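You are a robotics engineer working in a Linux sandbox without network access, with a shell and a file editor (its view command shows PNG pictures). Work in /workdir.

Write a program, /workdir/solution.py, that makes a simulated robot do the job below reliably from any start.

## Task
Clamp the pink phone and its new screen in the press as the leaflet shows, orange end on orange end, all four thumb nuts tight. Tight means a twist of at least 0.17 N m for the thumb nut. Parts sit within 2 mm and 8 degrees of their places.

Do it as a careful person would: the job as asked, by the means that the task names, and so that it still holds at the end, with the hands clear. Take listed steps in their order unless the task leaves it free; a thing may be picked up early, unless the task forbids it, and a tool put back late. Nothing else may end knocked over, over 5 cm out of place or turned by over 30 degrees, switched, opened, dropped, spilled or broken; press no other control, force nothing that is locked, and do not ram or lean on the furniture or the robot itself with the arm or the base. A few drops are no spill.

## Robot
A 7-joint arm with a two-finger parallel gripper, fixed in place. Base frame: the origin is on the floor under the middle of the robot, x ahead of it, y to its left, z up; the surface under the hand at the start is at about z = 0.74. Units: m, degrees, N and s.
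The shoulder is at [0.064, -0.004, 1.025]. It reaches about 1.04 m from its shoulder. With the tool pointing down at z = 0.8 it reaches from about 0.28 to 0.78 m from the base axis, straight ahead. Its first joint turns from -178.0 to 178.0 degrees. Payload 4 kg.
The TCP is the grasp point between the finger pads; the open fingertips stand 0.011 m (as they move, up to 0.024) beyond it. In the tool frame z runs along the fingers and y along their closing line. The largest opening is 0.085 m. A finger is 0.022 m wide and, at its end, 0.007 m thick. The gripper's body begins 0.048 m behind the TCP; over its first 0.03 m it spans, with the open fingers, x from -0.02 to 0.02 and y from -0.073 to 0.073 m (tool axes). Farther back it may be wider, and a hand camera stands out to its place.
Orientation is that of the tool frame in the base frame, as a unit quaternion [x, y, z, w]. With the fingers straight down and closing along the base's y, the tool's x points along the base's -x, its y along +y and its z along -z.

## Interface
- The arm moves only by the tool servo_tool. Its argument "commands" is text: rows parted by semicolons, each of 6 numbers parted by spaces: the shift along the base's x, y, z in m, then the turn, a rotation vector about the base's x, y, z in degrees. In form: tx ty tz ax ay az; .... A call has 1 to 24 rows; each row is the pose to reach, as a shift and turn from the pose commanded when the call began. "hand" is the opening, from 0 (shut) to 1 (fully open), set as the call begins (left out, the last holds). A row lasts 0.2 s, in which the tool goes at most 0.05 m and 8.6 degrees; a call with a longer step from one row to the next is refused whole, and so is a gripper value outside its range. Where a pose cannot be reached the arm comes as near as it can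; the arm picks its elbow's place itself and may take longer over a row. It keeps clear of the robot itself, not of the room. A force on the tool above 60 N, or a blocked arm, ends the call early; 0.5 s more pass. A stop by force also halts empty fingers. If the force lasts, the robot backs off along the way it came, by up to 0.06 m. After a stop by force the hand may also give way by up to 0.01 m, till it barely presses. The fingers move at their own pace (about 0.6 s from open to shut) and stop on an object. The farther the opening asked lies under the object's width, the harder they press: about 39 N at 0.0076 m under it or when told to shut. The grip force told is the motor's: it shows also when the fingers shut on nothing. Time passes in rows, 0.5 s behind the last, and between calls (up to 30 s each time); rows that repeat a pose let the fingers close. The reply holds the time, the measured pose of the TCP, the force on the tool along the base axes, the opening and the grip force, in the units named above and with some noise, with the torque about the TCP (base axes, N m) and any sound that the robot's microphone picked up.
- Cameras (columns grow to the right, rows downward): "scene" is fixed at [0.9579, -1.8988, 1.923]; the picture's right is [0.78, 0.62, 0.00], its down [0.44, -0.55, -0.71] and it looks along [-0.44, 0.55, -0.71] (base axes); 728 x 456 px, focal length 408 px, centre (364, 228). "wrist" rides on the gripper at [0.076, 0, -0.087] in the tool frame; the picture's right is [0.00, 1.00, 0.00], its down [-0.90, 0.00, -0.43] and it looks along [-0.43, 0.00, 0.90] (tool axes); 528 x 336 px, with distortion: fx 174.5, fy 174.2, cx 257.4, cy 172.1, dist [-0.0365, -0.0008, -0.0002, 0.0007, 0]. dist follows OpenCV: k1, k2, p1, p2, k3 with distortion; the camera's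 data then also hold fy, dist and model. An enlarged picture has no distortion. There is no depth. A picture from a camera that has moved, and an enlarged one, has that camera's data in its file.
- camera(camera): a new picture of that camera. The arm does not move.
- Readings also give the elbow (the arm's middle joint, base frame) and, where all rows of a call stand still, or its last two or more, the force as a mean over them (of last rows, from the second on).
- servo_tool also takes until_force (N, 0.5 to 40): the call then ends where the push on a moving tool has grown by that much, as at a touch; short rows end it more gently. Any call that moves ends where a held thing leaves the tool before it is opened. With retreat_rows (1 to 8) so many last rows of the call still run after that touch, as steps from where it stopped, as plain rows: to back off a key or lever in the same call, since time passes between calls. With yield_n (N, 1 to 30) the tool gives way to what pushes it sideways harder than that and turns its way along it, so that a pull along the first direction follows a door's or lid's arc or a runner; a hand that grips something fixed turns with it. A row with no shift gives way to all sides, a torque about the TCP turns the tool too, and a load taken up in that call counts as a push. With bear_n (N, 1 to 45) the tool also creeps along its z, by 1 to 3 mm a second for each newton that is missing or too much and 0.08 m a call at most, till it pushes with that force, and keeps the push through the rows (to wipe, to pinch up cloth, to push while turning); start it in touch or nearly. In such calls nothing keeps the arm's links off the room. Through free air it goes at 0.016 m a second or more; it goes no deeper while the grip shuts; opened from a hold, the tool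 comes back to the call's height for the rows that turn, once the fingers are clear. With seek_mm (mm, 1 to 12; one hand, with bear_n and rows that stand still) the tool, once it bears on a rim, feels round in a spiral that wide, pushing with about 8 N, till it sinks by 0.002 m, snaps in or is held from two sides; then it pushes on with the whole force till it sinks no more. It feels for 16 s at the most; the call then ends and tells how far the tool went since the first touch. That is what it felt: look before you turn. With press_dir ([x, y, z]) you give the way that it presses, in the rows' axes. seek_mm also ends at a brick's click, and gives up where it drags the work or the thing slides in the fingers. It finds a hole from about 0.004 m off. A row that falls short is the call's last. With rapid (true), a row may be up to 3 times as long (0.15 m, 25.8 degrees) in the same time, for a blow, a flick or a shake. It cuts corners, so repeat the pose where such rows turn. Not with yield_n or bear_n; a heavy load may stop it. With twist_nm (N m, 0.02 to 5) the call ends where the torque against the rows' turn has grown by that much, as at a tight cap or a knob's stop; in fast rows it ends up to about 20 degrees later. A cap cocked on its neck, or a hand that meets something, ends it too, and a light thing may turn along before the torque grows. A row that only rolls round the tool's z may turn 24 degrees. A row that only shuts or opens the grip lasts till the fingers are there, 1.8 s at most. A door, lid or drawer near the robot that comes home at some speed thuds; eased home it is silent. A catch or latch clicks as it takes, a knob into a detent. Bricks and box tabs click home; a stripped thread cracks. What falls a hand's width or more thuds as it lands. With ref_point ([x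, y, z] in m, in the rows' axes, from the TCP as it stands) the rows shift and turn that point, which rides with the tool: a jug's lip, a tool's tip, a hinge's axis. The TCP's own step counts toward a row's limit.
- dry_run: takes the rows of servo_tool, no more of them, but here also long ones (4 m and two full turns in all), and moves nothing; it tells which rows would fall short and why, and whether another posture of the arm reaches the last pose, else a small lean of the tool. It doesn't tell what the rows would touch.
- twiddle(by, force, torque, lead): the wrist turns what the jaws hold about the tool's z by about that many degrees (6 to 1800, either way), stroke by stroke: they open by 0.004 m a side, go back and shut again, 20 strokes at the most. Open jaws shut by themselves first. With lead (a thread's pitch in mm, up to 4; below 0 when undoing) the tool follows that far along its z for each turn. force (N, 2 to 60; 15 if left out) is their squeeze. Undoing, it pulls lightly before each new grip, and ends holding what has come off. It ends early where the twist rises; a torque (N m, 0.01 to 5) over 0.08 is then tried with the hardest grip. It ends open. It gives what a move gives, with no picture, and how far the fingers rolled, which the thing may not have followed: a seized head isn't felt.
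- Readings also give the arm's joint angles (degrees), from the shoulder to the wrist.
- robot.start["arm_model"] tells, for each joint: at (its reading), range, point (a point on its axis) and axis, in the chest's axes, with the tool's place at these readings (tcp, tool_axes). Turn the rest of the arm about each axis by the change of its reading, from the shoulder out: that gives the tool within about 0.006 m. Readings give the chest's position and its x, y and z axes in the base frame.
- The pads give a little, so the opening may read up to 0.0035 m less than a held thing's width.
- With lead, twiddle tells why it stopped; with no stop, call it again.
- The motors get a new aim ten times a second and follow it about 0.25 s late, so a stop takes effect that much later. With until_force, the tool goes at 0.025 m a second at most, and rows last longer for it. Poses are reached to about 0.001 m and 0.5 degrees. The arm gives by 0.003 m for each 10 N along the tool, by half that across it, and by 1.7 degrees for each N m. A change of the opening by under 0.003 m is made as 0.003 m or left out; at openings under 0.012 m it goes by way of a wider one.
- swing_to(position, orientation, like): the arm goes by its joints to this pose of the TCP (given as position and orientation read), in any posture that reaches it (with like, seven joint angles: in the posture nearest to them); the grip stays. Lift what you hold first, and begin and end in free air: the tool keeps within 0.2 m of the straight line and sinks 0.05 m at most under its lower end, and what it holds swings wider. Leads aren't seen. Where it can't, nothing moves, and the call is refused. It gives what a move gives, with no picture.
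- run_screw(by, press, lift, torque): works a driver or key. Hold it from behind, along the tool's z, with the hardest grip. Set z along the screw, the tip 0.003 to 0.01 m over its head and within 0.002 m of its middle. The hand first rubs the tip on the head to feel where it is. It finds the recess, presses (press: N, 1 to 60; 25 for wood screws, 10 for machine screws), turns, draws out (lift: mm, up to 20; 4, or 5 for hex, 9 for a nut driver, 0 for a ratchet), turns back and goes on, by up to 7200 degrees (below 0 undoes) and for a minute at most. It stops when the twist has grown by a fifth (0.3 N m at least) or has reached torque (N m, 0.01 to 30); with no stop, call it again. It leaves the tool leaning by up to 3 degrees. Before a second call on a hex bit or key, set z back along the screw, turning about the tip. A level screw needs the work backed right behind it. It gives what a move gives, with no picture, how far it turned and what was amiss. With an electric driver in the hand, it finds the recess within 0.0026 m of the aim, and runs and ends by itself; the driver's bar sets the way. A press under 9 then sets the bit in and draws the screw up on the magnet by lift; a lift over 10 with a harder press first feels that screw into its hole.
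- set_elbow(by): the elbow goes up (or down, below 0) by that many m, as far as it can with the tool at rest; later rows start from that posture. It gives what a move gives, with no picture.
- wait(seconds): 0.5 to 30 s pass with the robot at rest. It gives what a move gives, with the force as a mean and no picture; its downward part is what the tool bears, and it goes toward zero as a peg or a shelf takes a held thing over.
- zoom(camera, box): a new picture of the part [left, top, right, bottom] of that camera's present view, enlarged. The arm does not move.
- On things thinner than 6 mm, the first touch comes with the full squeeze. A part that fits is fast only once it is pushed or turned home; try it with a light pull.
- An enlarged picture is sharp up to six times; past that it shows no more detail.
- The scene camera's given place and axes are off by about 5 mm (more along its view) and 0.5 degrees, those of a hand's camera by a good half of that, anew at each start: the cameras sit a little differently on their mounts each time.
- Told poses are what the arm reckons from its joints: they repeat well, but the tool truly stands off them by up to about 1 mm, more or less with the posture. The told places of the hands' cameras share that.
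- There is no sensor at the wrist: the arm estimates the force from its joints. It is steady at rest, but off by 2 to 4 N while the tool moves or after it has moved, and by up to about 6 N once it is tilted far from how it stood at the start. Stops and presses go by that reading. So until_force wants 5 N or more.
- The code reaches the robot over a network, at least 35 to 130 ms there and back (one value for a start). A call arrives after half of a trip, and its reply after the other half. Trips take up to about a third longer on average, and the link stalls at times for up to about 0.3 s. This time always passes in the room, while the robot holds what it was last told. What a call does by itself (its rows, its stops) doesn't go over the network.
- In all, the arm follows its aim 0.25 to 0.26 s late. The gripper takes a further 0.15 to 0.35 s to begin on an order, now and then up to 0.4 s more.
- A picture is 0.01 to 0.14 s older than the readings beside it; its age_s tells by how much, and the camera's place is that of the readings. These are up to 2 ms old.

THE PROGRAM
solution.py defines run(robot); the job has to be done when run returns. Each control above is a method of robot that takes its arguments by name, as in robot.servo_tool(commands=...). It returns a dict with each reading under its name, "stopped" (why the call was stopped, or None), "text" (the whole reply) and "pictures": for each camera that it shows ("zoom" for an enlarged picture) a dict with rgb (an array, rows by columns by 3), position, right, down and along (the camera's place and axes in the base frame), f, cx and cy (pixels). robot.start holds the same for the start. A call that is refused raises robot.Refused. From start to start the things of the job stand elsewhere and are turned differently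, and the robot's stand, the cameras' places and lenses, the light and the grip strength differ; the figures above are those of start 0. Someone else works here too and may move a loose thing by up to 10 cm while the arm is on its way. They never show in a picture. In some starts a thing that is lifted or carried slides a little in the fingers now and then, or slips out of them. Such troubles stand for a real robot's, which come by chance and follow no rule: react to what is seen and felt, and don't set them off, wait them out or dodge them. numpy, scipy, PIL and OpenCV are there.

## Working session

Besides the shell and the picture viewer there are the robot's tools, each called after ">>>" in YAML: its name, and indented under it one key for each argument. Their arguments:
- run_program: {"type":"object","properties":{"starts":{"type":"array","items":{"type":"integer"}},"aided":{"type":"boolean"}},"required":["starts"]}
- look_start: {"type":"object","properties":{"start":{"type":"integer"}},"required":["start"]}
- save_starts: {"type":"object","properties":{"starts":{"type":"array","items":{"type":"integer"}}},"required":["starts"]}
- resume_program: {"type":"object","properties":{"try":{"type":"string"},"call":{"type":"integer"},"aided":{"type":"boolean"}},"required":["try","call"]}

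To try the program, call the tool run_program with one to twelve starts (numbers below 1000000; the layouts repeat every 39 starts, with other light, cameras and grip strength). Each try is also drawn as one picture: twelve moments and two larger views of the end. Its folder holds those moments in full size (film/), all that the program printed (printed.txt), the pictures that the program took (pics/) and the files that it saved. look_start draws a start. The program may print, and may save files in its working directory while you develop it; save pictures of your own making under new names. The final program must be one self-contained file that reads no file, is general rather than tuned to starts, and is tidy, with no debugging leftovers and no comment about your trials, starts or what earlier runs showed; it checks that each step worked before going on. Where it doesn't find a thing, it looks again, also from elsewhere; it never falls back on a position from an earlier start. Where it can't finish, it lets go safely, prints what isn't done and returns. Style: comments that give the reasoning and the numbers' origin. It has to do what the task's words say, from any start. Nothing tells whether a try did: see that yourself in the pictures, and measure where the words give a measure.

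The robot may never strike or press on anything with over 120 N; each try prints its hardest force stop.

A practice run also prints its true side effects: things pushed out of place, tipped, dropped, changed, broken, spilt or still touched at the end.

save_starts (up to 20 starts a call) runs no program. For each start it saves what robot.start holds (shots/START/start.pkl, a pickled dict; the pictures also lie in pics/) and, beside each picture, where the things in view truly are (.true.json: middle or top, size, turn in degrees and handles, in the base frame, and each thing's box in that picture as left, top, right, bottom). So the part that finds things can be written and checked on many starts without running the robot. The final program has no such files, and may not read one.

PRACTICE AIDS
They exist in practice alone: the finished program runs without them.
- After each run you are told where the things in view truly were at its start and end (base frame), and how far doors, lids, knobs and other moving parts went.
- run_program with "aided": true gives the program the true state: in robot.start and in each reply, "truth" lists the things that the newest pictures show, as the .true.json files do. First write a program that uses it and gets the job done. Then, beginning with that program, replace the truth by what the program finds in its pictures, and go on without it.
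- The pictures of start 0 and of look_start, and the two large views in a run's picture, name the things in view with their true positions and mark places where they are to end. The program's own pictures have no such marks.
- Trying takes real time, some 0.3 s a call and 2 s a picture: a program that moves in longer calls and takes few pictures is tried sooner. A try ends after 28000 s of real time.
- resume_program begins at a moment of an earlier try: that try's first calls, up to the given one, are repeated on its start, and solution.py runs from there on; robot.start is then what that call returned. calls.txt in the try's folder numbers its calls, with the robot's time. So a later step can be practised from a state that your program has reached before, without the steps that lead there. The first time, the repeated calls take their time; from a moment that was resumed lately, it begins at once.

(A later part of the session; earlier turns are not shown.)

```bash
cd /workdir && cat src/g_job.py
```

```text
# ---------------------------------------------------------------- the job
# The leaflet's steps in its order. Heights are those of the undersides over the base: the pad,
# then each layer on the last. The orange ends point along x; the nuts go on crosswise.

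STEPS = (
    [Seat(BLOCK, 64.9 * x, 31.9 * y, 0, 90 * k, guided=9.6) for k, (x, y) in enumerate(CORNERS)],
    [Seat(PHONE, 0, 0, 5, 0, guided=14)],
    [Seat(SCREEN, 0, 0, 12, 0, guided=7)],
    [Seat(PLATE, 0, 0, 14.6, 0, guided=4.4)],
    [Seat(BAR, x, 0, 24.7, 90, guided=24.7) for x in (-36, 36)],
    [Seat(BUFFER, *stud, 32.7, 0, guided=16.7) for stud in STUDS],
    *([Seat(NUT, *STUDS[k], 43, 0, guided=6.4)] for k in (0, 2, 1, 3)))
SEATS = [seat for step in STEPS for seat in step]
TABLE = 740.  # roughly; the press is then felt for
TWIST = .34  # N m: twice the 0.17 asked for, as the wrist only estimates it, to some 0.05
THREAD = 4.  # a nut is down after 5 to 6 turns, so not before this many


class Job:
    def __init__(self, robot):
        self.arm, self.bench = Arm(robot), None
        self.held, self.grasp = None, None  # the kind in the fingers, and the tool's pose in that part's frame
        self.strays = []  # (place, tumbled): a part has left this place and is to be looked for round it
        self.doubted = []  # places where a close look has not borne out a sighting

    def missing(self):
        return [seat for seat in SEATS if not self.bench or seat not in self.bench.seated]

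    # ---- getting about

    def travel(self, goal, opening=None):
        arm, options = self.arm, {}
        points = hand_points(round(max(arm.opening, opening or 0)))
        if self.held:
            points = np.vstack([points, carry(inverse(self.grasp), self.held.skin)])
        arm.unroll()
        if arm.wound_up():
            post = lookout(np.clip(bearing(wrist(arm.pose)), -15, 60))
            with suppress(Mishap):  # it may well fall short sideways; only the height matters for a swing
                arm.move(*self.bench.route(arm.pose, frame(arm.pose[:3, :3], post[:3, 3]), points))
            if arm.pose[2, 3] > post[2, 3] - 30:
                arm.swing(post)
        way = self.bench.route(arm.pose, goal, points)
        if opening is not None:  # the fingers move only once they are clear of what they have let go
            arm.move(way.pop(0))
            options['hand'] = opening / FULL_OPENING
        try:
            arm.move(*way, **options)
        except Stopped:
            if not self.held or arm.squeeze > 5:  # no slip, so something unseen may be in the way
                self.bench.floor = min(self.bench.floor + 25, 400)
            raise
        arm.raise_elbow()

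    def look(self, point, half):
        view = self.arm.look(point, half)
        for leaflet in self.bench.leaflets_seen:
            view.hide(leaflet_corners(*leaflet))
        return view

    def visit(self, point, distance, slant, half, heading=None, opening=None):
        self.travel(self.bench.vantage(point, distance, slant, self.arm.pose, heading), opening)
        return self.look(point, half)

    # ---- finding the work

    def find_press(self):
        """Looks about from high over the bench and the leaflets, ahead of the robot and to its sides."""
        arm = self.arm
        for side in (25, 60, -15, -55):
            with suppress(arm.robot.Refused):
                arm.swing(lookout(side))
                for lean in (10, 35):
                    arm.move(lookout(side, lean))
                    press = spot_press(arm.look((arm.pose @ MOUNT @ flat(z=400))[:3, 3], 400), TABLE)
                    if press is not None:
                        self.bench = Bench(press)
                        return
        raise Mishap('the press is not in sight')

    def measure_press(self):
        """Fixes the press's pose and the camera's error together, from five sides and a touch on its pad."""
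        arm, bench = self.arm, self.bench
        with bench.raised(250):  # where the leaflets stand is known only roughly as yet
            view = self.visit(bench.press[:3, 3], 330, 12, 150, bearing(bench.press[:3, 0]) + 270)
        press = spot_press(view, bench.table)
        if press is None:
            raise Mishap('the press is not where it seemed')
        bench.press, yaw = press, bearing(press[:3, 0])
        grey = np.median(view.read(view.rgb, carry(press, grid(span(90, 6), (-75, -55, 55, 75)))), axis=0)
        arm.lens.white = (grey / grey.mean()).astype(np.float32)
        # Two distances and slants tell an error of the camera's place from one of its axes.
        views = [self.visit(press[:3, 3], *((280, -5) if way % 90 else (200, 20)), 85, yaw + way)
                 for way in range(180, 361, 45)]
        arm.align(views)
        press = search_about(views[2], press, 12, 4)[0]
        pad = frame(attitude(yaw + 360), press[:3, 3] + (PAD_HEIGHT + fingertip(0)) * Z)
        self.travel(shifted(pad, 25 * Z), opening=0)
        if arm.feel(shifted(pad, -20 * Z), force=6, pace=2) < 2:
            raise Mishap('the pad was not felt')
        arm.move(shifted(arm.pose, 6 * Z))
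        arm.feel(shifted(arm.pose, -9 * Z), force=6, pace=.5)
        press[2, 3] = arm.pose[2, 3] - fingertip(0) - PAD_HEIGHT + .35  # the soft pad gives by that much
        found = fit(views, PRESS, press, (10, 10, .1, .3, .3, 3), (6, 5, 4, 3, 2, 1.5, 1, 1, .7, .7), calibrate=True)
        if found.support < .45:
            arm.lens.error = np.eye(4)
            raise Mishap('the press does not match its pictures')
        bench.press = flat(*found.pose[:3, 3], bearing(found.pose[:3, 0]))

    def tour(self, tiles, half):
        """Pictures of the bench round these places in the press's frame."""
        press = self.bench.press
        return [self.visit(carry(press, (*tile, -BASE_HEIGHT)), 380, 12, half, bearing(press[:3, 0]) + 270, opening=40)
                for tile in tiles]

    def survey(self):
        """Takes stock of the bench round the press; the last picture looks past the right edge of its leaflet."""
        bench = self.bench
        views = self.tour([(-170, 60), (-170, -125), (60, -125), (60, 60), (280, -125), (280, 60), (330, 230)], 150)
        if not bench.leaflets_seen:
            leaflets = spot_leaflets(views, bench.press)
            bench.leaflets_seen = leaflets
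            bench.leaflets = leaflets or bench.leaflets
            for view in views:
                for leaflet in leaflets:
                    view.hide(leaflet_corners(*leaflet))
        bench.mats = np.vstack([spot_mats(view, bench.table) for view in views])
        bench.loose = []
        self.take_stock(views, {seat.kind for seat in self.missing()}, tumbled=False)

    def take_stock(self, views, kinds, tumbled):
        """Adds what the views show of these kinds to the loose parts, the likeliest first."""
        bench = self.bench
        for kind in kinds:
            seen = []
            for view in views:
                view = view.without([carry(bench.press @ seat.pose, seat.kind.skin) for seat in bench.seated
                                     if seat.kind is kind or kind.long and seat.kind.long and not tumbled])
                if tumbled:
                    seen += spot_fallen(view, kind, bench.table, bench.built())
                else:
                    seen += spot(view, kind, bench.table)
            for likeness, pose in sorted(seen, key=lambda sighting: -sighting[0]):
                doubts = sum(norm((place - pose[:3, 3])[:2]) < 10 for place in self.doubted)
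                new = all(norm((part.place - pose[:3, 3])[:2]) > .8 * kind.size[1] for part in bench.stock(kind))
                if new and likeness > (.55 if tumbled else .45) and doubts < 2 and bench.covers(pose[:3, 3]):
                    bench.loose.append(Part(kind, pose, likeness - .2 * doubts, bool(tumbled or doubts)))
            # There are only so many of each: the rest are look-alikes.
            count = sum(seat.kind is kind for seat in self.missing())
            for part in sorted(bench.stock(kind), key=lambda part: -part.likeness)[count:]:
                bench.loose.remove(part)

    def choose(self, kind):
        """The next part of this kind. One that has strayed is looked for first, as it may be in the way."""
        bench = self.bench
        while self.strays:
            place, tumbled = self.strays.pop()
            self.take_stock([self.visit(np.r_[place[:2], bench.table], 330, 5, 150, opening=40)], [kind], tumbled)
        if not bench.stock(kind):
            self.survey()
        if not bench.stock(kind):  # further out, from other places, and lying any way up
            tiles = [(-190, 150), (-190, -40), (-60, -200), (170, -200), (60, -30), (380, -30), (280, 260)]
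            self.take_stock(self.tour(tiles, 190), [kind], tumbled=True)
        if not bench.stock(kind):
            raise Mishap(f'no {kind.name} is in sight')
        return max(bench.stock(kind), key=lambda part: part.likeness + part.tumbled - .6 * len(part.missed))

    # ---- taking a part

    def locate(self, part, views):
        """Fits the part to close pictures; it has strayed if the newest does not show it there."""
        kind, table = part.kind, self.bench.table
        others = self.bench.built() if part.tumbled else ()
        found = close_fit(views, kind, part.pose, part.tumbled, others)
        if (found.support < (.62 if len(views) == 1 else .5)
                or fit(views[-1:], kind.shape, found.pose, [.3] * 6, [.7], others).support < .45):
            self.bench.loose.remove(part)
            # A sighting that would lie inside the press is of something on top of it.
            on_press = PRESS.distance(carry(inverse(self.bench.press), part.place)) < 0
            self.strays.append((part.place, part.tumbled or on_press))
            self.doubted.append(part.place)
            raise Mishap(f'the {kind.name} is not where it was')
        pose = found.pose
        if kind is BUFFER and pose[2, 2] < 0:  # it is the same either way up
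            pose = pose @ frame(turn(180 * X))
        # What lies flat lies on a known level, which is surer than the pictures' depth.
        levels = table + kind.size[2] / 2 + np.array([0, BOARD_HEIGHT] + [RISER_HEIGHT] * kind.long)
        level = levels[np.abs(levels - pose[2, 3]).argmin()]
        if arc(pose[2, 2]) < (10 if len(views) == 1 else 3.5) and abs(level - pose[2, 3]) < 2.6:
            pose = flat(*pose[:2, 3], level, bearing(pose[:3, 0]))
            pose = fit(views, kind.shape, pose, (2, 2, .01, .01, .01, 2), (1.5, 1, .7, .5)).pose
        part.pose = pose

    def drag(self, part):
        """Gets a part out of an awkward place: the pads stick better than the bench, so a light press moves it."""
        arm = self.arm
        tool, shift = self.bench.dragging(part, self.visit(part.place, 330, 5, 150))
        self.travel(tool @ flat(z=-HOVER), opening=0)
        arm.feel(tool @ flat(z=10), force=5, slow=28)
        if part.teetering():  # pushed at its top, it falls on a flat side
            top = arm.pose
            arm.move(shifted(top, 6 * Z), shifted(top, 6 * Z - 1.4 * shift))
            arm.feel(shifted(top, -4 * Z - 1.4 * shift), force=5)
            arm.feel(shifted(arm.pose, 2 * shift), force=6, pace=2)
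        else:
            arm.follow(line(arm.pose, shifted(arm.pose, shift), 4), bear_n=5, press_dir=[0, 0, -1])
        arm.move(arm.pose @ flat(z=-30))
        self.bench.loose.remove(part)
        self.strays.append((part.place + shift, part.tumbled))

    def take(self, part, seats, above):
        """Plans the grasp with the view from above, looks again from where the hand will come down, and grips."""
        arm, bench, kind = self.arm, self.bench, part.kind
        width, views = kind.size[1], [above]
        for _ in range(4):
            tool, grasp = bench.grasping(part, seats, above, arm.pose)
            if tool is None or len(part.missed) > 2:
                self.drag(part)
                raise Mishap(f'the {kind.name} could not be gripped where it lay')
            settled = len(views) > 1 and norm(rotvec(tool[:3, :3] @ arm.pose[:3, :3].T)) < 20
            self.travel(tool @ flat(z=-HOVER))
            if settled:
                break
            views[1:] = [self.look(part.place, kind.shape.radius + 12)]
            self.locate(part, views)
        if not self.pinch(part, tool):
            arm.grip(width + PLAY)
            arm.move(tool @ flat(z=-HOVER))
            part.missed.append(tool)
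            part.tumbled = True
            raise Mishap(f'the fingers missed the {kind.name}')
        bench.loose.remove(part)
        if kind.long and abs(part.place[2] - kind.size[2] / 2 - bench.table - RISER_HEIGHT) < .5:
            bench.risers.append((kind.riser, part.pose @ flat(z=-kind.size[2] / 2)))
        error = (inverse(tool) @ arm.pose)[:3, 3]
        self.held, self.grasp = kind, grasp @ flat(error[0], 0, error[2])

    def pinch(self, part, tool):
        """Comes down along the tool's axis and shuts the fingers; tells whether they hold the part."""
        arm, kind = self.arm, part.kind
        width, height = kind.size[1:]
        tight = width - 4  # 4 mm under the width presses with some 19 N
        short = arm.feel(tool, force=8, slow=height + 5, pace=2)
        if kind is SCREEN and part.place[2] < self.bench.table + BOARD_HEIGHT + height:
            # Off its riser it is so thin that the pads ride over it unless their tips bear on the ground.
            arm.feel(shifted(tool, -5 * Z), force=5, pace=.5)
            arm.follow([arm.pose] * 8, hand=tight / FULL_OPENING, bear_n=6)
        elif short < height - kind.bite - 4:
            if short > 1:  # a fingertip has met something, but enough of the part is left above it
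                arm.move(arm.pose @ flat(z=-1.5))
            arm.grip(tight)
            if kind is NUT and norm(carry(inverse(self.bench.press), part.place)[:2] - STUDS).min() < 3:
                self.unscrew()
        return arm.squeeze > 8 and abs(arm.opening - width) < 3.5

    def check_grasp(self):
        """Measures how the part lies in the fingers: it may have slid along the pads or swung between them."""
        arm, shape = self.arm, self.held.shape
        expected, axes = arm.pose @ inverse(self.grasp), arm.pose[:3, :3]
        view = arm.look(expected[:3, 3], shape.radius + 8)
        kept = fit([view], shape, expected, (1.5, .5, .3, .5, 1, 1), (1.5, 1, .7, .5), axes=axes)
        swung = [frame(turn(swing * axes[:, 1]) @ expected[:3, :3], expected[:3, 3])
                 for swing in span(45, 2.5 if self.held.long else 5)]
        shifts = grid(span(12, 1), [0], range(-4, 13)) @ axes.T
        guesses = [expected] + search(view, shape, [expected], shifts, 1) + search(view, shape, swung, shifts, 1)
        slid = max((fit([view], shape, guess, (2, .5, 2, 2, 4, 1), (1.5, 1, .7, .5), axes=axes) for guess in guesses),
                   key=lambda found: found.score)
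        # A faint edge may make a wrong pose seem a little better; a true slide shows the more, the longer it is.
        slide = norm(carry(slid.pose, self.held.skin) - carry(kept.pose, self.held.skin)).max()
        found = slid if slid.support > kept.support + np.clip(.02 * slide, .03, .15) else kept
        if found.support < .4:
            raise Mishap(f'the {self.held.name} cannot be made out in the fingers')
        self.grasp = inverse(found.pose) @ arm.pose

    def let_go(self):
        kind, self.held = self.held, None
        self.arm.grip(kind.size[1] + PLAY)

    def put_down(self):
        arm, bench, kind = self.arm, self.bench, self.held
        pose = bench.resting(kind, self.grasp, arm.pose)
        tool = pose @ self.grasp
        self.travel(shifted(tool, 20 * Z))
        arm.feel(shifted(tool, -8 * Z), force=6)
        self.let_go()
        arm.move(arm.pose @ flat(z=-30))
        bench.loose.append(Part(kind, pose, tumbled=True))

    # ---- setting a part in

    def fit_press(self, views, near, doubt, reaches):
        others = [(shape, near @ inverse(self.bench.press) @ pose) for shape, pose in self.bench.built()[1:]]
        return fit(views, PRESS, near, doubt, reaches, others)

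    def look_past(self, view):
        """The view less what the held part hides."""
        return view.without([carry(self.arm.pose @ inverse(self.grasp), self.held.skin)])

    def check_press(self, seat):
        """Finds the press anew from the posture that is to set the part in, as the arm's error depends on it."""
        bench = self.bench
        view = self.look_past(self.look((bench.press @ seat.pose)[:3, 3] * .6 + bench.press[:3, 3] * .4, 80))
        found = self.fit_press([view], bench.press, (1, 1, .2, .01, .01, .3), (2, 1.2, .8, .7))
        if found.support > .35:
            return found.pose
        here = self.arm.pose
        press = self.refind_press()  # grey on grey may show that little, so it need not have moved
        if abs(carry(press, 80 * np.eye(3)) - carry(bench.press, 80 * np.eye(3))).max() > 1.5:
            bench.press = press
            raise Mishap('the press has been moved')
        self.travel(here)
        return bench.press

    def refind_press(self):
        """Searches as far round as someone may have moved it, with the hand higher than its studs."""
        bench, best = self.bench, Fit(None)
        with bench.raised(BASE_HEIGHT + STUD_TIP):
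            views = [self.look_past(self.visit(bench.press[:3, 3], 300, -10, 170, bearing(bench.press[:3, 0]) + way))
                     for way in (225, 315)]
        for view in views:
            for guess in search_about(view, bench.press, 110, 44):
                found = self.fit_press(views, guess, (5, 5, .01, .01, .01, 3), (4, 3, 2, 1.5, 1, 1))
                best = max(best, found, key=lambda found: found.score)
        if best.support < .45:
            raise Mishap('the press is not in sight')
        return best.pose

    def deliver(self, seats):
        """Sets the held part on one of the seats and returns which."""
        arm, bench = self.arm, self.bench
        for _ in range(3):
            _, seat, tool = bench.seating(seats, self.grasp, arm.pose)
            if seat is None:
                break
            self.travel(shifted(tool, (seat.guided + 12) * Z))
            self.check_grasp()
            press = self.check_press(seat)
            _, seat, tool = bench.seating([seat], self.grasp, arm.pose)
            if seat is None:
                break
            tool = press @ inverse(bench.press) @ tool
            if self.set_in(seat, tool):
                return seat
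            arm.move(shifted(tool, (seat.guided + 12) * Z))
        kind = self.held
        self.put_down()
        raise Mishap(f'the {kind.name} has to be taken anew')

    def set_in(self, seat, tool):
        """Lowers the part on its seat; tells whether it went in."""
        arm = self.arm
        arm.move(shifted(tool, (seat.guided + 8) * Z))
        beyond = shifted(tool, -1.5 * Z)
        short = arm.feel(beyond) - 1.5
        if seat.kind is NUT:  # it goes 1.5 mm onto the tip; if it seems too high, a pull tells whether it has caught
            return short < seat.guided + 1 or arm.feel(shifted(arm.pose, 8 * Z), force=7, pace=.6) > 2
        if short > seat.guided - 2.5:  # it stands on the rim
            arm.follow([arm.pose] * 2, bear_n=10, seek_mm=4)
            short = arm.pose[2, 3] - tool[2, 3]
        if 1.5 < short < seat.guided - 1:  # it is in but rubs: push on from where it has been led to
            arm.feel(shifted(arm.pose, -(short + 1.5) * Z), force=12)
            short = arm.pose[2, 3] - tool[2, 3]
        return short < .45 * seat.guided

    def tighten(self, seat):
        """Turns the nut between the fingers down its stud (1 mm pitch) till the twist has risen.

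        A rise that comes too early is tried once more; if it holds, the look afterwards tells
        whether the nut is down or cocked.
        """
        arm, turns, rises = self.arm, 0, 0
        self.held = None
        # The tips end 1 mm above the wheel's lower edge, as each call follows the nut down by 2.5 mm.
        place = (self.bench.press @ seat.pose)[:3, 3] + (fingertip(NUT.size[1]) + .5) * Z
        for twist in (TWIST,) * 4 + (.7 * TWIST,) * 2:  # a weak grip may slip short of the full twist
            stopped = arm.note(arm.robot.twiddle(by=900, lead=1, torque=twist)) or ''
            turns += arm.reply['fingers rolled'] / 360
            slipped = re.search(r'at about ([\d.]+) N m', stopped)
            if 'rose to the torque' in stopped or slipped and float(slipped[1]) > .7 * TWIST:
                rises += 1
                if turns > THREAD or rises > 1:
                    return
            elif turns > 1.5 and arm.opening > NUT.size[1] + 4:
                arm.move(frame(attitude(split(arm.pose)[0]), place))
        raise Mishap('the thumb nut has not come tight')

    def unscrew(self):
        """Takes off the nut between the fingers."""
        for _ in range(3):
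            self.arm.note(self.arm.robot.twiddle(by=-1200, lead=-1, force=40))
            if self.arm.squeeze > 5:
                return

    def sits(self, seat):
        """Looks whether the part lies on its seat; in doubt it looks from above too.

        A part that rests on a rim is 4 mm high or more at one end; pictures tell heights to 2 mm.
        """
        bench, kind, pose = self.bench, seat.kind, self.bench.press @ seat.pose
        views = [self.look(pose[:3, 3], kind.shape.radius + 12)]
        for needed in (.68, .6):
            found = fit(views, kind.shape, pose, (.5, .5, 2, 1, 1, 1), (2, 1.2, .7, .7), bench.built())
            off = carry(found.pose, kind.skin) - carry(pose, kind.skin)
            if found.support > needed and abs(off[:, 2]).max() < 2.6 and norm(off.mean(0)[:2]) < 2:
                return True
            if len(views) == 1:
                views.append(self.visit(pose[:3, 3], 200, 15, kind.shape.radius + 12))
        return False

    def mount(self, seats):
        """Brings a part to one of the seats. After a mishap it goes on from how things then stand."""
        arm, bench, kind = self.arm, self.bench, seats[0].kind
        if self.held and arm.squeeze < 5:
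            print(f'The {kind.name} has slipped out.')
            self.strays.append(((arm.pose @ inverse(self.grasp))[:3, 3], True))
            self.let_go()
        if not self.held:
            part = self.choose(kind)
            above = self.visit(part.place, 200, 0, max(45, kind.shape.radius + 15), opening=kind.size[1] + PLAY)
            self.locate(part, [above])
            for seat in seats:  # it may have fallen into place
                if kind is not NUT and norm(part.place - (bench.press @ seat.pose)[:3, 3]) < 3 and self.sits(seat):
                    return bench.book(part, seat)
            self.take(part, seats, above)
        seat = self.deliver(seats)
        part = Part(kind, bench.press @ seat.pose, tumbled=True)
        bench.loose.append(part)  # till it is seen on its seat
        if kind is NUT:
            self.tighten(seat)
        else:
            self.let_go()
        self.persist(arm.move, shifted(arm.pose, 45 * Z))
        if not self.persist(self.sits, seat):
            raise Mishap(f'the {kind.name} is not on its seat')
        return bench.book(part, seat)

    # ---- the whole

    def persist(self, action, *arguments, tries=3):
        for _ in range(tries):
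            try:
                return action(*arguments)
            except (Mishap, self.arm.robot.Refused, ValueError) as mishap:  # the last: a picture with nothing to fit
                print(f'A step has failed: {mishap}.')
        raise Unfinished(f'a step has failed {tries} times')

    def get_bearings(self):
        self.find_press()
        self.measure_press()

    def work(self):
        self.persist(self.get_bearings)
        self.persist(self.survey)
        for step in STEPS:
            for _ in step:
                self.persist(self.mount, [seat for seat in step if seat in self.missing()], tries=12)

    def leave(self):
        """Puts down what is held and takes the hand clear."""
        if self.held and self.arm.squeeze > 5:
            self.put_down()
        if self.bench:
            self.arm.move(shifted(self.arm.pose, 60 * Z))


def run(robot):
    job = Job(robot)
    try:
        job.work()
    except Exception as trouble:  # whatever it is, the hand still has to let go and leave
        print(f'Not done, as {trouble}:', ', '.join(seat.kind.name for seat in job.missing()))
    with suppress(Unfinished):
        job.persist(job.leave)
```

```bash
cd /workdir && cat src/0_head.py src/e_arm.py src/b_kit.py
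```

```text
"""Clamps a phone and its new screen in the screen press, step by step as its leaflet shows.

Every part is found by fitting its shape to the wrist camera's pictures: first in a survey of the
bench, then from close by before the grasp, again in the fingers over its seat and once more when
it has been let go. Lengths are in mm and angles in degrees; poses are 4 x 4 matrices.
"""


# ---------------------------------------------------------------- the arm
# Lengths are those of the arm's model; the camera's mount is as its data give it.

SHOULDER = np.array([60., 0., 1025.])
UPPER_ARM, FOREARM, WRIST_TO_TCP, FULL_OPENING = 420.8, 314.3, 309.5, 85.
MOUNT = frame(np.array([[0, 1, 0], [-.9026, 0, -.4305], [-.4305, 0, .9026]]).T, (76, 0, -87))
DOWN = np.diag([-1., 1., -1.])


class Mishap(Exception):
    """A step went wrong, and can be tried afresh."""


class Stopped(Mishap):
    """A move was cut short: the hand has met something, or lost what it held."""


class Unfinished(Exception):
    """The job cannot go on."""


def wrist(poses):
    """From the shoulder to the wrist."""
    return poses[..., :3, 3] - WRIST_TO_TCP * poses[..., :3, 2] - SHOULDER


def attitude(heading, lean=np.zeros(3)):
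    """The tool pointing down with the camera behind it as seen along `heading`, then leant."""
    return turn(lean) @ turn(heading * Z) @ DOWN


def lookout(side, lean=10):
    """A pose on this side of the robot that is higher than the leaflets, the camera facing outward."""
    out = turn(side * Z) @ X
    return frame(attitude(side + 180, lean * np.cross(out, Z)), SHOULDER + 420 * out + 55 * Z)


def split(pose):
    """Heading and lean of a tool pose, the heading counted so that it never passes the last joint's stop."""
    lean = unit(np.cross(Z, -pose[:3, 2])) * arc(-pose[2, 2])
    side = bearing(wrist(pose))
    return side + (bearing(turn(-lean) @ -pose[:3, 0]) - side) % 360, lean


def line(start, goal, step=45.):
    """Poses on the straight way to the goal, within the 50 mm and 8.6 degrees that a row may take."""
    (heading, lean), (last_heading, last_lean) = split(start), split(goal)
    shift = goal[:3, 3] - start[:3, 3]
    count = 1 + int(max(norm(shift) / step, (abs(last_heading - heading) + norm(last_lean - lean)) / 8))
    return [frame(attitude(heading + t * (last_heading - heading), lean + t * (last_lean - lean)),
                  start[:3, 3] + t * shift) for t in np.arange(1, count + 1) / count]


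def forearm(poses):
    """The forearm's direction with the elbow straight above the line from shoulder to wrist."""
    stretch, out = norm(wrist(poses))[..., None], unit(wrist(poses))
    cosine = np.clip((FOREARM ** 2 + stretch ** 2 - UPPER_ARM ** 2) / (2 * FOREARM * stretch), -1, 1)
    return out * cosine - unit(Z - out * out[..., 2:]) * np.sqrt(1 - cosine ** 2)


def strain(poses):
    """A cost for the arm's posture: near 0 where it is easy, 10 at the limits and infinite beyond.

    The elbow's range allows a stretch of 243 to 735 mm, the wrist bends by 117 degrees and rolls by
    175; the limits here leave room for an elbow that is not quite upright.
    """
    stretch, left = norm(wrist(poses)), unit(np.cross(Z, wrist(poses)))
    along, fingers = forearm(poses), poses[..., :3, 2]
    hinge = np.cross(along, fingers)
    hinge = unit(hinge * np.sign((hinge * left).sum(-1))[..., None] + .1 * left)
    roll, bend = arc(-(hinge * poses[..., :3, 1]).sum(-1)), arc((along * fingers).sum(-1))
    excess = np.max([(stretch - 700) / 26, (300 - stretch) / 35, (roll - 120) / 38, (bend - 98) / 12], axis=0)
    return np.where(excess < 1, 10 * np.maximum(excess, 0) ** 2 + roll / 90, np.inf)


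class Arm:
    """The robot's controls in mm and poses. Rows count from the measured pose, so errors do not add up."""

    def __init__(self, robot):
        self.robot, self.lens, self.bias, self.cramped = robot, Lens(), np.zeros(3), False
        self.note(robot.start)

    def note(self, reply):
        """Takes in a reply and returns why the call was stopped, if it was."""
        self.reply = reply
        place = np.multiply(reply['position'], 1000) + self.bias
        self.pose = frame(Rotation.from_quat(reply['orientation']).as_matrix(), place)
        self.opening, self.squeeze = 1000 * reply['grip_width'], reply['gripper_force']
        return reply['stopped']

    def align(self, views):
        """Finds the constant offset of the tool's readings from the camera's, by views with several headings.

        Their difference is the mount, which turns with the tool, plus that offset, which does not.
        """
        terms = np.vstack([np.c_[view.tool[:3, :3], X, Y] for view in views])
        differences = np.concatenate([(view.told - view.tool)[:3, 3] for view in views])
        self.bias[:2] += np.linalg.lstsq(terms, differences, rcond=None)[0][3:]
        self.note(self.reply)

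    def follow(self, poses, **options):
        rows = [np.r_[(pose - self.pose)[:3, 3] / 1000, rotvec(pose[:3, :3] @ self.pose[:3, :3].T)] for pose in poses]
        commands = ';'.join(' '.join(f'{value:.5f}' for value in row) for row in rows)
        return self.note(self.robot.servo_tool(commands=commands, **options))

    def pressed(self):
        """Whether something pushes on the hand: in free air the reading stays under 8 N."""
        return norm(self.reply['contact_force']) > 12

    def move(self, *goals, **options):
        """Goes through free air, 20 rows to a call so that no call turns by 180 degrees."""
        goals, misses = list(goals), 0
        while goals:
            rows = []
            while goals and len(rows) < 20:
                rows += line(rows[-1] if rows else self.pose, goals[0])
                if len(rows) <= 20:
                    goals.pop(0)
            rows = rows[:20]
            stopped = self.follow(rows + rows[-1:] * (not goals), **options)
            if stopped:
                raise Stopped(stopped)
            # An arm that began under load ends off by as much as it gave; a second go makes that good.
            if norm(rows[-1][:3, 3] - self.pose[:3, 3]) > (25 if goals else 2):
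                goals, misses = goals or rows[-1:], misses + 1
                if self.pressed():
                    self.follow(line(self.pose, shifted(self.pose, 20 * unit(np.array(self.reply['contact_force'])))))
                    raise Stopped('something is in the way')
                if misses > 2:
                    self.cramped = True
                    raise Mishap('the arm fell short')

    def feel(self, goal, force=7, slow=np.inf, pace=1.2, **options):
        """Goes straight to the goal or to a touch; returns how far short it ended, along the way.

        The last `slow` mm go at `pace` mm a row. A stop acts 0.25 s late and the arm gives
        3 mm for 10 N, so 1.2 mm a row adds some 5 N to the touch.
        """
        way = goal[:3, 3] - self.pose[:3, 3]
        near = shifted(goal, -unit(way) * min(slow, norm(way)))
        rows = line(self.pose, near, 20)
        rows += line(near, goal, max(pace, min(slow, norm(way)) / (23 - len(rows))))
        self.follow(rows, until_force=force, **options)
        return (goal[:3, 3] - self.pose[:3, 3]) @ unit(way)

    def grip(self, opening):
        self.follow([self.pose], hand=np.clip(opening / FULL_OPENING, 0, 1))

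    def swing(self, goal):
        """Goes by the joints into the posture with the elbow up and the forearm unrolled."""
        side = bearing(wrist(goal))
        like = [side, 20, 0, 80, 0, 80, split(goal)[0] - side - 180]
        self.note(self.robot.swing_to(position=(goal[:3, 3] / 1000).tolist(), like=[float(angle) for angle in like],
                                      orientation=Rotation.from_matrix(goal[:3, :3]).as_quat().tolist()))
        self.cramped = False

    def wound_up(self):
        """A way near the base, or with the wrist stretched, may turn the shoulder or the forearm half round."""
        angles = self.reply['joint angles']
        return self.cramped or abs(angles[0] - bearing(wrist(self.pose))) > 70 or abs(angles[4]) > 110

    def unroll(self):
        """Turning a nut leaves the last joint so near a stop that the heading does not tell which one."""
        roll = self.reply['joint angles'][6]
        if abs(roll) > 150:
            self.follow([shifted(self.pose, 15 * Z) @ flat(yaw=np.sign(roll) * by) for by in np.r_[0:57:8, 56]])

    def raise_elbow(self):
        """The elbow wanders sideways on long ways, which eats up the wrist's range."""
        highest = (SHOULDER + wrist(self.pose) - FOREARM * forearm(self.pose))[2]
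        sag = highest - 1000 * self.reply['elbow'][2]
        if sag > 15:
            self.note(self.robot.set_elbow(by=float(sag / 1000)))

    def look(self, point, half):
        """An enlarged picture that shows `half` mm and more round the point (6 times at most: no more detail)."""
        local = carry(inverse(self.pose @ MOUNT), point)
        reach = np.clip(half / local[2] * 174.5, 28, 168) * np.array([528 / 336, 1])
        middle = np.clip(local[:2] / local[2] * 174.5 + (257.4, 172.1), reach, (528, 336) - reach)
        reply = self.robot.zoom(camera='wrist', box=[round(edge) for edge in np.r_[middle - reach, middle + reach]])
        return View(reply['pictures']['zoom'], self.pose, self.opening, self.lens)


# ---------------------------------------------------------------- the kit
# Sizes were measured by fitting these shapes to pictures of the kit from many sides.
# A part's origin is its middle. The press's is the middle of its base's top face, with x
# along it to the robot's right and y away from the robot.

CORNERS = ((1, 1), (-1, 1), (-1, -1), (1, -1))
BASE_HEIGHT, PAD_HEIGHT, STUD_TIP = 14., 5., 49.4
STUDS = [np.multiply(corner, (36., 47.)) for corner in CORNERS]
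PEGS = [np.multiply(corner, (69.4, 36.4)) for corner in CORNERS]
BOARD_HEIGHT, RISER_HEIGHT = 5., 12.  # green boards, and the strips on them that hold up the long parts
NARROW_RISER, WIDE_RISER = (Shape([(0, 0, -3.5, *half, 3.5, 0)]) for half in ((35, 6), (45, 18)))  # from their tops


def press_shape():
    boxes = [(0, 0, -7, 86, 62, 7, 6.7), (0, 0, 2.5, 51, 25, 2.5, 4.5)]
    base, pad = outline(86, 62, 6.7), outline(51, 25, 4.5)
    edges = [loft(4, (base, -BASE_HEIGHT), (base, 0)), loft(4, (pad, 0), (pad, PAD_HEIGHT))]
    edges[0] = edges[0][edges[0][:, 2] == 0]  # the foot is lost in the base's own shadow
    for stud, peg in zip(STUDS, PEGS):
        boxes += [(*stud, 12.35, 6, 6, 12.35, 6), (*stud, 24.5, 3, 3, 24.5, 3), (*peg, 4.2, 3.4, 3.4, 4.2, 0)]
        edges += [loft(4, (circle(6, stud), 0), (circle(6, stud), 24.7)),
                  loft(4, (circle(3, stud), 24.7), (circle(3, stud), 48.4), (circle(2, stud), STUD_TIP)),
                  loft(3, (outline(3.4, 3.4, at=peg), 0), (outline(3.4, 3.4, at=peg), 8.6),
                       (outline(2.4, 2.4, at=peg), 9.6))]
    return Shape(boxes, edges)


def block_shape():
    def ell(notch):
        return np.array([(11.5, 11.5), (-11.5, 11.5), (-11.5, notch), (notch, notch), (notch, -11.5), (11.5, -11.5)])

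    hole = outline(3.7, 3.7, at=(4.5, 4.5))
    return Shape([(5.5, 0, 0, 6, 11.5, 9.5, 0), (0, 5.5, 0, 11.5, 6, 9.5, 0)],
                 [loft(2, (ell(-2.5), -9.5), (ell(-2.5), 7.5), (ell(-.5), 9.5)), mark(hole, 9.5), mark(hole, -9.5)])


def nut_shape():
    """A wheel 24 x 10 mm on a collar 15 x 4 mm."""
    wheel, collar, hole = circle(12), circle(7.5), circle(3.2)
    return Shape([(0, 0, 2, 12, 12, 5, 12), (0, 0, -5, 7.5, 7.5, 2, 7.5)],
                 [loft(2, (wheel, -3), (wheel, 7)), loft(2, (collar, -7), (collar, -3)),
                  mark(hole, 7, 2), mark(hole, -7, 2)])


PRESS = press_shape()
LEAFLET_DEPTH, LEAFLET_HEIGHT = 193., 265.  # a leaflet is the sloping face of a wedge


class Kind:
    """One sort of part.

    paint: (colour, points) pairs by which it is told from other things.
    bite: how far above its underside the fingertips should end.
    spin: the turn about its z after which it counts as the same (0: any).
    """

    def __init__(self, name, shape, size, paint, bite, spin):
        self.name, self.shape, self.paint, self.bite, self.spin = name, shape, paint, bite, spin
        self.size = np.array(size, float)
        self.long = size[0] > 50
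        self.riser = (WIDE_RISER if size[1] > 50 else NARROW_RISER) if self.long else None
        self.skin = shape.skin(6)


def on_circle(radius, z):
    return np.c_[circle(radius), np.full(32, z)]


def slab(height, *patches):
    return prism(62, 29, 7, height, patches=patches, step=4)


BLOCK = Kind('corner block', block_shape(), (23, 23, 19),
             [('white', np.vstack([grid((-9, -6, -3), (2, 6, 9.5), [9.5]), grid((2, 6, 9.5), (-9, -6, -3), [9.5])]))],
             bite=4, spin=360)
PHONE = Kind('phone', slab(7, outline(58.3, 25.3, 3.5)), (124, 58, 7),
             [('pink', grid(span(50, 10), (-27.2, 27.2), [3.5])), ('orange', grid((47, 53), span(9, 3), [3.5]))],
             bite=-1, spin=360)
SCREEN = Kind('screen', slab(2.6), (124, 58, 2.6),
              [('black', grid(np.arange(-56, 44, 8), span(24, 8), [1.3])),
               ('orange', grid((51.5, 57.5), span(9, 3), [1.3]))],
              bite=-3, spin=360)
PLATE = Kind('pressure plate', slab(10), (124, 58, 10),
             [('bare', grid(span(54, 6), span(22, 5.5), [5])), ('bare', grid((-53, -50, 50, 53), span(9, 3), [5]))],
             bite=1, spin=180)
BAR = Kind('clamp bar', prism(58, 9, 2, 8, [circle(3.4, (x, 0)) for x in (-47, 47)], step=3), (116, 18, 8),
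           [('red', grid(span(40, 5), (-5, 0, 5), [4]))], bite=1.5, spin=180)
BUFFER = Kind('buffer', prism(8, 8, 8, 10, [circle(3.3)]), (16, 16, 10),
              [('yellow', on_circle(5.7, 5))], bite=2, spin=0)
NUT = Kind('thumb nut', nut_shape(), (24, 24, 14), [('black', on_circle(7.5, 7))], bite=2.5, spin=0)


# ---------------------------------------------------------------- the hand

def fingertip(opening):
    """How far the tips stand beyond the TCP: 11 mm when open, 24 mm shut, on links 57.5 mm long."""
    return np.sqrt(57.5 ** 2 - (opening / 2 - 5.5) ** 2) - 33


def finger_shape(opening):
    """Pads (22 mm wide, 7 mm thick), the thicker links behind them and the knuckles."""
    tip, gap = fingertip(opening), opening / 2
    return Shape([box for side in (1, -1) for box in (
        (0, side * (gap + 3.75), tip - 19, 11, 3.75, 19, 0),
        (0, side * (gap + 10), tip - 28, 8, 4, 19, 0),
        (0, side * (gap + 15), tip - 47, 14, 12, 13, 0),
        (0, side * (gap + 16), (tip - 128) / 2, 20, 15, (tip + 28) / 2, 0))])


# The gripper's body, the wrist behind it and the camera on its bracket, taken generously.
HAND_BODY = Shape([(0, 0, -63, 20, 40, 15, 0), (0, 0, -200, 48, 48, 122, 48), (70, 0, -105, 28, 35, 24, 0)]).skin(20)
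```

```bash
cd /workdir && cat src/f_bench.py
```

```text
# ---------------------------------------------------------------- planning
# Every choice is the cheapest of many poses. A cost of 1 is as bad as one degree of lean of the tool.

PLAY = 9.  # the fingers come down and let go this much wider than the part
HOVER = 55.  # how far back along its axis the tool stands for the last look before a grasp
DRAG = 80.  # how far a part is dragged that cannot be gripped where it lies
# In the press's frame: the shelf unit that stands off the bench's front left corner, with room to spare.
SHELF = Shape([(-600, -470, 0, 300, 300, 2000, 0)])
LEAN = 56.  # the most that the tool leans: beyond it the wrist comes too near the bench
RESTAGE = 70.  # the cost of having to put a part down and take it anew: more than any lean


class Part:
    def __init__(self, kind, pose, likeness=1., tumbled=False):
        self.kind, self.pose, self.likeness, self.tumbled = kind, pose, likeness, tumbled
        self.missed = []  # the tool's poses at grasps that have failed

    @property
    def place(self):
        return self.pose[:3, 3]

    def teetering(self):
        """Whether it stands so that no pad can get at its lower side: a bar on edge, a block on its notch."""
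        return abs(self.pose[2, 1]) > .8 if self.kind is BAR else self.kind is BLOCK and self.pose[2, :2].min() > .5


class Seat:
    """Where a part belongs on the press, and over how many mm of its way down it is guided."""

    def __init__(self, kind, x, y, bottom, yaw, guided):
        self.kind, self.pose, self.guided = kind, flat(x, y, bottom + kind.size[2] / 2, yaw), guided


def cheapest(costs, *extras):
    """The least of costs[k] plus extra(k) for all extras, and its k (None if all are infinite).

    The extras are dear, so they are worked out only as long as k can still win by 1 or more.
    """
    least, choice = np.inf, None
    for k in np.argsort(costs):
        total = costs[k]
        if total >= least - 1:
            break
        for extra in extras:
            total += extra(k) if total < least else 0
        if total < least:
            least, choice = total, k
    return least, choice


def closeness(gap):
    """A cost for passing something by this gap: slight from 6 mm on, as places are good to 1 or 2 mm."""
    return 60 * np.exp(-gap / 2) if gap > .5 else np.inf


def approach_strain(tools):
    return np.maximum(strain(tools), strain(tools @ flat(z=-HOVER)))


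@lru_cache(None)
def hand_points(opening):
    fingers = finger_shape(opening).boxes
    return np.vstack([Shape(fingers[[0, 1, 2, 4, 5, 6]]).skin(6), Shape(fingers[[3, 7]]).skin(15), HAND_BODY])


@lru_cache(None)
def grasps(kind):
    """Ways to take a part: the tool's poses in its frame as it comes, the same once it holds, and their costs.

    The pads always close on its sides, never on top and bottom. A hand that comes rolled squares up
    a block as it shuts, and a long part about half way; a round one needs no roll.
    """
    depth, width = kind.size[2] / 2 - kind.bite, kind.size[1]
    pitches, lifts = np.r_[-15:35:5, 40:341:10], np.arange(0, depth + 1.6, 2)
    if kind.long:
        angles, offsets = grid((0, 180), span(40, 5), span(12, 4)), grid(np.r_[span(40, 8), -52, 52], (0, 1.5, 3))
    elif kind.spin:
        angles, offsets = grid(range(0, 360, 90), pitches, span(16, 8)), grid(span(5, 5), lifts)
    else:
        angles, offsets = grid(range(0, 360, 10), pitches), grid(span(4, 4), lifts)
    angles, (shift, lift, _) = np.repeat(angles, len(offsets), 0), np.tile(offsets, (len(angles), 1)).T
    along = Rotation.from_euler('z', angles[:, :1], degrees=True).apply(X)
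    # A small part that lies on its side is as high as it is wide, and the tips go deeper by that.
    deeper = (not kind.long) * (width - kind.size[2]) / 2 * np.sin(np.radians(angles[:, 1])) ** 2
    back = fingertip(width) - depth - deeper + lift
    coming, squared = np.tile(np.eye(4), (2, len(angles), 1, 1))
    for poses, rolled in ((coming, 1), (squared, kind.long / 2)):
        poses[:, :3, :3] = Rotation.from_euler('ZYX', angles * (1, 1, rolled), degrees=True).as_matrix() @ DOWN
        poses[:, :3, 3] = shift[:, None] * along - back[:, None] * poses[:, :3, 2]
    # The share of each side's height that its pad covers: a rolled hand has one pad ride high.
    middle, half = kind.shape.boxes[0, [2, 5]]
    flanks = (np.cross(Z, along)[:, None, None] * np.array([-width / 2, width / 2])[:, None, None]
              + (middle + half * np.linspace(-.95, .95, 20))[:, None] * Z
              + (kind.long * shift[:, None] * along - coming[:, :3, 3])[:, None, None]) @ coming[:, None, :3, :3]
    cover = ((abs(flanks[..., 0]) < 11) & (flanks[..., 2] < fingertip(width))).mean(2).min(1)
    costs = arc(-squared[:, 2, 2]) + 3 * abs(angles[:, 2]) + abs(shift) / (2 if kind.long else .5) + 2 * lift
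    return coming, squared, np.where(cover * 2 * half > min(4, half), costs + 40 * (1 - cover), np.inf)


def stances(kind, grasp):
    """The ways in which a held part can be put down, turned about the closing line, as its poses over the ground."""
    tilts = (0, -30, 30) if kind.long else (0, -90, 90, 180)
    ways = [frame(turn(tilt * unit(grasp[:3, 1] * (1, 1, 0)))) for tilt in tilts]
    ways = [shifted(way, -Z * carry(way, kind.skin)[:, 2].min()) for way in ways]
    return [way for way in ways if arc(-(way @ grasp)[2, 2]) < LEAN and carry(way @ grasp, HAND_BODY)[:, 2].min() > 15]


class Bench:
    """What is known to lie where, and the poses and ways that keep the hand clear of it."""

    def __init__(self, press):
        self.press, self.loose, self.seated = press, [], []
        # Till they are seen, leaflets are taken to stand all along the back, nearer than any can.
        self.leaflets = [(900, press @ flat(0, 135, -BASE_HEIGHT))]
        self.leaflets_seen = []
        self.mats = np.empty((0, 3))  # plain, free places on the green boards
        self.risers = []  # (shape, pose) of those whose parts have been taken away
        self.chance = np.random.default_rng(0)
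        self.floor = 36.  # the least height of a way: it clears a block that lies on a board

    @property
    def table(self):
        return self.press[2, 3] - BASE_HEIGHT

    @contextmanager
    def raised(self, by):
        """For a while, all ways go that much higher."""
        self.floor += by
        try:
            yield
        finally:
            self.floor -= by

    def covers(self, place):
        """Whether the place is on this job's stretch of the bench."""
        along, back, _ = carry(inverse(self.press), place)
        return -300 < along < 480 and -240 < back < 340

    def stock(self, kind):
        return [part for part in self.loose if part.kind is kind]

    def book(self, part, seat):
        self.loose.remove(part)
        self.seated.append(seat)

    def built(self):
        """The press and the parts on it, as (shape, pose)."""
        return [(PRESS, self.press)] + [(seat.kind.shape, self.press @ seat.pose) for seat in self.seated]

    def gap(self, points, but=None):
        """The least distance of the points from anything that stands on the bench (15 mm at most)."""
        solids = self.built() + self.risers + [(part.kind.shape, part.pose) for part in self.loose if part is not but]
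        points = np.reshape(points, (-1, 3))
        least = min(15., SHELF.distance(carry(inverse(self.press), points)).min())
        for half, foot in self.leaflets:
            shape, pose = leaflet_body(half, foot)
            least = min(least, shape.distance(carry(inverse(pose), points)).min() - 5)
        points = points[points[:, 2] < self.table + 100]
        for shape, pose in solids:
            near = points[norm(points - pose[:3, 3]) < shape.radius + least]
            if len(near):
                least = min(least, shape.distance(carry(inverse(pose), near)).min())
        return least

    def hand_cost(self, tool, opening, but=None):
        """The cost of how near the hand comes to things on its way along its axis to this pose."""
        points = hand_points(round(opening))
        return closeness(self.gap([carry(tool @ flat(z=-back), points) for back in (0, 20, HOVER)], but))

    def route(self, start, goal, points):
        """The lowest clear way for a hand with these points: up, across (round a leaflet if need be), down.

        It keeps low so that a part that slips out does not fall far.
        """
        back = self.press[:3, 1]
        for needed, rise, _ in grid((8, 3), (0, 16, 38, 64, 100, 160, 250)):
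            floor = self.table + self.floor + rise
            first, last = (shifted(end, Z * max(0, floor - carry(end, points)[:, 2].min())) for end in (start, goal))
            detour = [shifted(end, -back * max(0, (end[:3, 3] - self.press[:3, 3]) @ back)) for end in (first, last)]
            for corners in ([first, last], [first, *detour, last]):
                poses = [first] + [pose for ends in zip(corners, corners[1:]) for pose in line(*ends, 12)]
                gaps = (self.gap([carry(pose, points) for pose in poses[k:k + 6]]) for k in range(0, len(poses), 6))
                if norm(wrist(np.array(poses))).max() < UPPER_ARM + FOREARM - 1 and all(gap > needed for gap in gaps):
                    return corners + [goal]
        raise Mishap('no clear way')

    def vantage(self, point, distance, slant, now, heading=None):
        """A pose from which the camera sees the point `slant` degrees inward of the fingers' direction."""
        side = bearing(point - SHOULDER)
        outward = np.cross(turn(side * Z) @ X, Z)
        poses, costs = [], []
        for way in side + 180 + span(135, 15) if heading is None else [heading]:
            for lean in range(-20, 56, 5):
                rotation = attitude(way, lean * outward)
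                ray, roll = rotation @ turn(-slant * Y) @ Z, arc(-turn(way * Z)[:, 0] @ now[:3, 0])
                for farther in (1, 1.25, 1.5):
                    poses.append(frame(rotation, point - farther * distance * ray - rotation @ MOUNT[:3, 3]))
                    costs.append(arc(-ray[2]) + abs(lean) / 3 + 60 * (farther - 1) + roll / 20)

        def hidden(k):
            sight = np.linspace(point, (poses[k] @ MOUNT)[:3, 3], 30)
            return 40 * (self.gap(sight[sight[:, 2] > self.table + 75]) < 3)

        _, k = cheapest(costs + strain(np.array(poses)), hidden,
                        lambda k: closeness(self.gap(carry(poses[k], hand_points(60))) - 4))
        if k is None:
            raise Mishap('no place to look from')
        return poses[k]

    def seating(self, seats, grasp, now=None):
        """The best (cost, seat, tool pose) for a part that the tool holds at `grasp`, its pose in the part's frame."""
        kind = seats[0].kind
        if kind is NUT and (arc(-grasp[2, 2]) > 4 or norm((grasp @ flat(z=20))[:2, 3]) > 1.5):
            return np.inf, None, None  # it is to be turned about the tool's axis
        turns = [flat(yaw=yaw) for yaw in range(0, 360, kind.spin or 15)]
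        options = [(seat, self.press @ seat.pose @ way @ grasp) for seat in seats for way in turns]
        tools = np.array([tool for _, tool in options])
        lean = arc(-tools[:, 2, 2])
        costs = np.where(lean < 32, strain(tools), np.inf)
        if now is not None:
            costs += arc(tools[:, :3, 0] @ now[:3, 0]) / 10
        cost, k = cheapest(costs, lambda k: self.hand_cost(shifted(tools[k], 2.5 * Z), kind.size[1] + PLAY) / 4)
        return (cost, *options[k]) if k is not None else (cost, None, None)

    def grasping(self, part, seats, view, now):
        """The best way to take the part: the tool's pose, and its pose in the part's frame once it holds."""
        coming, squared, costs = grasps(part.kind)
        tools, width = part.pose @ coming, part.kind.size[1]
        lean = arc(-tools[:, 2, 2])
        costs = np.where(lean < LEAN, costs + lean / 4 + arc(tools[:, :3, 0] @ now[:3, 0]) / 30, np.inf)
        costs += approach_strain(tools)
        for missed in part.missed:
            unlike = (norm(tools[:, :3, 2] - missed[:3, 2]) + norm(np.cross(tools[:, :3, 1], missed[:3, 1]))
                      + norm(tools[:, :3, 3] - missed[:3, 3]) / 60)
            costs += 50 * np.exp(-unlike / .4)
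        tips = np.vstack([grid(span(12, 3), side * (gap / 2 + np.array([0, 4, 8.5])), [fingertip(gap)])
                          for side in (1, -1) for gap in (width + 3, width + PLAY)])
        clutter, known = view.clutter(carry(part.pose, part.kind.skin + 3 * unit(part.kind.skin))), {}

        def afterwards(k):
            key = (squared[k] if part.kind.spin else squared[k, 2]).round(3).tobytes()
            if key not in known:
                rounds = 1 + min([arc(way[2, 2]) / 90 for way in stances(part.kind, squared[k])], default=2)
                known[key] = min(self.seating(seats, squared[k])[0], rounds * RESTAGE)
            return known[key]

        def ground(k):
            """The tips should neither reach into the table or a board nor land where the picture is not plain."""
            points = carry(tools[k], tips)
            under = np.c_[points[:, :2], np.full(len(points), self.table + BOARD_HEIGHT)]
            depth = (self.table + BOARD_HEIGHT * view.read(view.colour('green'), under) - points[:, 2]).max()
            if carry(tools[k], HAND_BODY)[:, 2].min() < self.table + 15:
                return np.inf
            return 25 * max(0, depth + .8) + 60 * view.read(clutter, under).mean()

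        _, k = cheapest(costs, afterwards, ground, lambda k: self.hand_cost(tools[k], width + PLAY, part))
        return (None, None) if k is None else (tools[k], squared[k])

    def dragging(self, part, view):
        """How to drag a part into the open under the shut fingertips: the tool's pose and its shift."""
        skin = carry(part.pose, part.kind.skin)
        top = np.r_[part.place[:2], skin[norm((skin - part.place)[:, :2]) < 14, 2].max()]
        tips, tools = grid(span(11, 11), span(7.5, 7.5), [fingertip(0)]), []
        for heading, *lean in grid(range(0, 360, 15), span(45, 5), span(45, 5)):
            rotation = attitude(heading, np.r_[lean, 0])
            points = tips @ rotation.T
            tools.append(frame(rotation, top - points[points[:, 2] < points[:, 2].min() + 1].mean(0)))
        tools = np.array(tools)
        costs = arc(-tools[:, 2, 2]) + 100 * abs(tools[:, 2, 1]) + approach_strain(tools)
        _, k = cheapest(costs, lambda k: self.hand_cost(tools[k], 0, part))
        if k is None:
            raise Mishap(f'the {part.kind.name} is out of reach')
        tool, clutter = tools[k], view.clutter(skin + 3 * unit(skin - part.place))
        axis = part.pose[:3, 2] * (1, 1, 0)  # along it a round part does not roll
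        body, hand = skin[skin[:, 2] > skin[:, 2].min() + 2], carry(tool, hand_points(0))
        foot = skin[skin[:, 2] < skin[:, 2].min() + 3]
        beside = foot[:, 2].min() < self.table + BOARD_HEIGHT / 2

        def shoving(way):
            """The share of the way over which the part would push a loose board, by its edge or by a riser."""
            caught = beside * view.read(view.colour('green'), foot + way).any(1)
            for shape, pose in self.risers:
                caught |= shape.distance(carry(inverse(pose), body + way)).min(1) < -1.5
            return np.maximum.accumulate(caught).mean()

        def cost(shift):
            way = np.linspace(.2, 1, 5)[:, None, None] * shift
            room = part.place + shift + on_circle(part.kind.shape.radius + 25, 0)
            # If the part is blocked the tips only slide over it; what is tried then is left to chance, so as to vary.
            blocked = min(closeness(self.gap(body + way, part)), self.chance.uniform(100, 200))
            return (closeness(self.gap(hand + way, part)) + blocked + 5 * shoving(way) * norm(shift)
                    + strain(shifted(tool, shift)) - 2 * self.gap(room, part)
                    + 100 * view.read(clutter, skin + way).mean() - abs(shift @ axis) / 3
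                    + abs(norm((part.place + shift - SHOULDER)[:2]) - 550) / 4 - norm(shift) / 2)

        shifts = np.vstack([on_circle(DRAG, 0), on_circle(DRAG / 3, 0)])
        if part.teetering():
            shifts = np.outer((20, -20), unit(axis if part.kind is BAR else np.cross(Z, axis)))
        shift = min(shifts, key=cost)
        if cost(shift) == np.inf:
            raise Mishap(f'the {part.kind.name} is hemmed in')
        return tool, shift

    def resting(self, kind, grasp, now):
        """Where to put down a held part so that it can be taken better, as its pose.

        It goes on a riser of its width, else on a free place of a board: upright if the grasp allows
        it, else on its side, which is half way there.
        """
        places = [pose @ flat(yaw=yaw) for shape, pose in self.risers for yaw in (0, 180) if shape is kind.riser]
        risers, ways = len(places), stances(kind, grasp)
        places += [flat(*mat, yaw) for mat in self.mats[np.argsort(norm(self.mats - self.press[:3, 3]))[:400:8]]
                   for yaw in range(0, 360, 30)]
        poses = np.reshape([place @ way for place in places for way in ways], (-1, 4, 4))
        tools = poses @ grasp
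        room = on_circle(1, 0) * np.linspace(0, kind.shape.radius + 22, 4)[:, None, None]  # for the fingers too
        # The next grasp comes half way between the vertical and the part's axis, with the camera on either side.
        again = np.repeat(tools[None], 2, 0)
        again[..., :3, 2] = -unit(Z + poses[:, :3, 2])
        again[..., :3, 1] = unit(tools[:, :3, 1] * (1, 1, 0)) * np.reshape((1, -1), (2, 1, 1))
        again[..., :3, 0] = np.cross(again[..., :3, 1], again[..., :3, 2])
        again[..., :3, 3] = poses[:, :3, 3] - fingertip(kind.size[1]) * again[..., :3, 2]
        ease = approach_strain(again)
        costs = 2 * arc(poses[:, 2, 2]) + arc(-tools[:, 2, 2]) / 4 + norm(poses[:, :3, 3] - now[:3, 3]) / 50
        costs[risers * len(ways):] += RESTAGE

        def taken(pose):
            return carry(pose, kind.skin) + 5 * Z if kind.long else pose[:3, 3] + room

        _, k = cheapest(costs + strain(tools) + 5 * ease.min(0),
                        lambda k: closeness(self.gap(taken(poses[k]))),
                        lambda k: self.hand_cost(tools[k], kind.size[1] + PLAY),
                        lambda k: self.hand_cost(again[ease[:, k].argmin(), k], kind.size[1] + PLAY))
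        if k is None:
            raise Mishap(f'no place to put the {kind.name} down')
        return poses[k]
```

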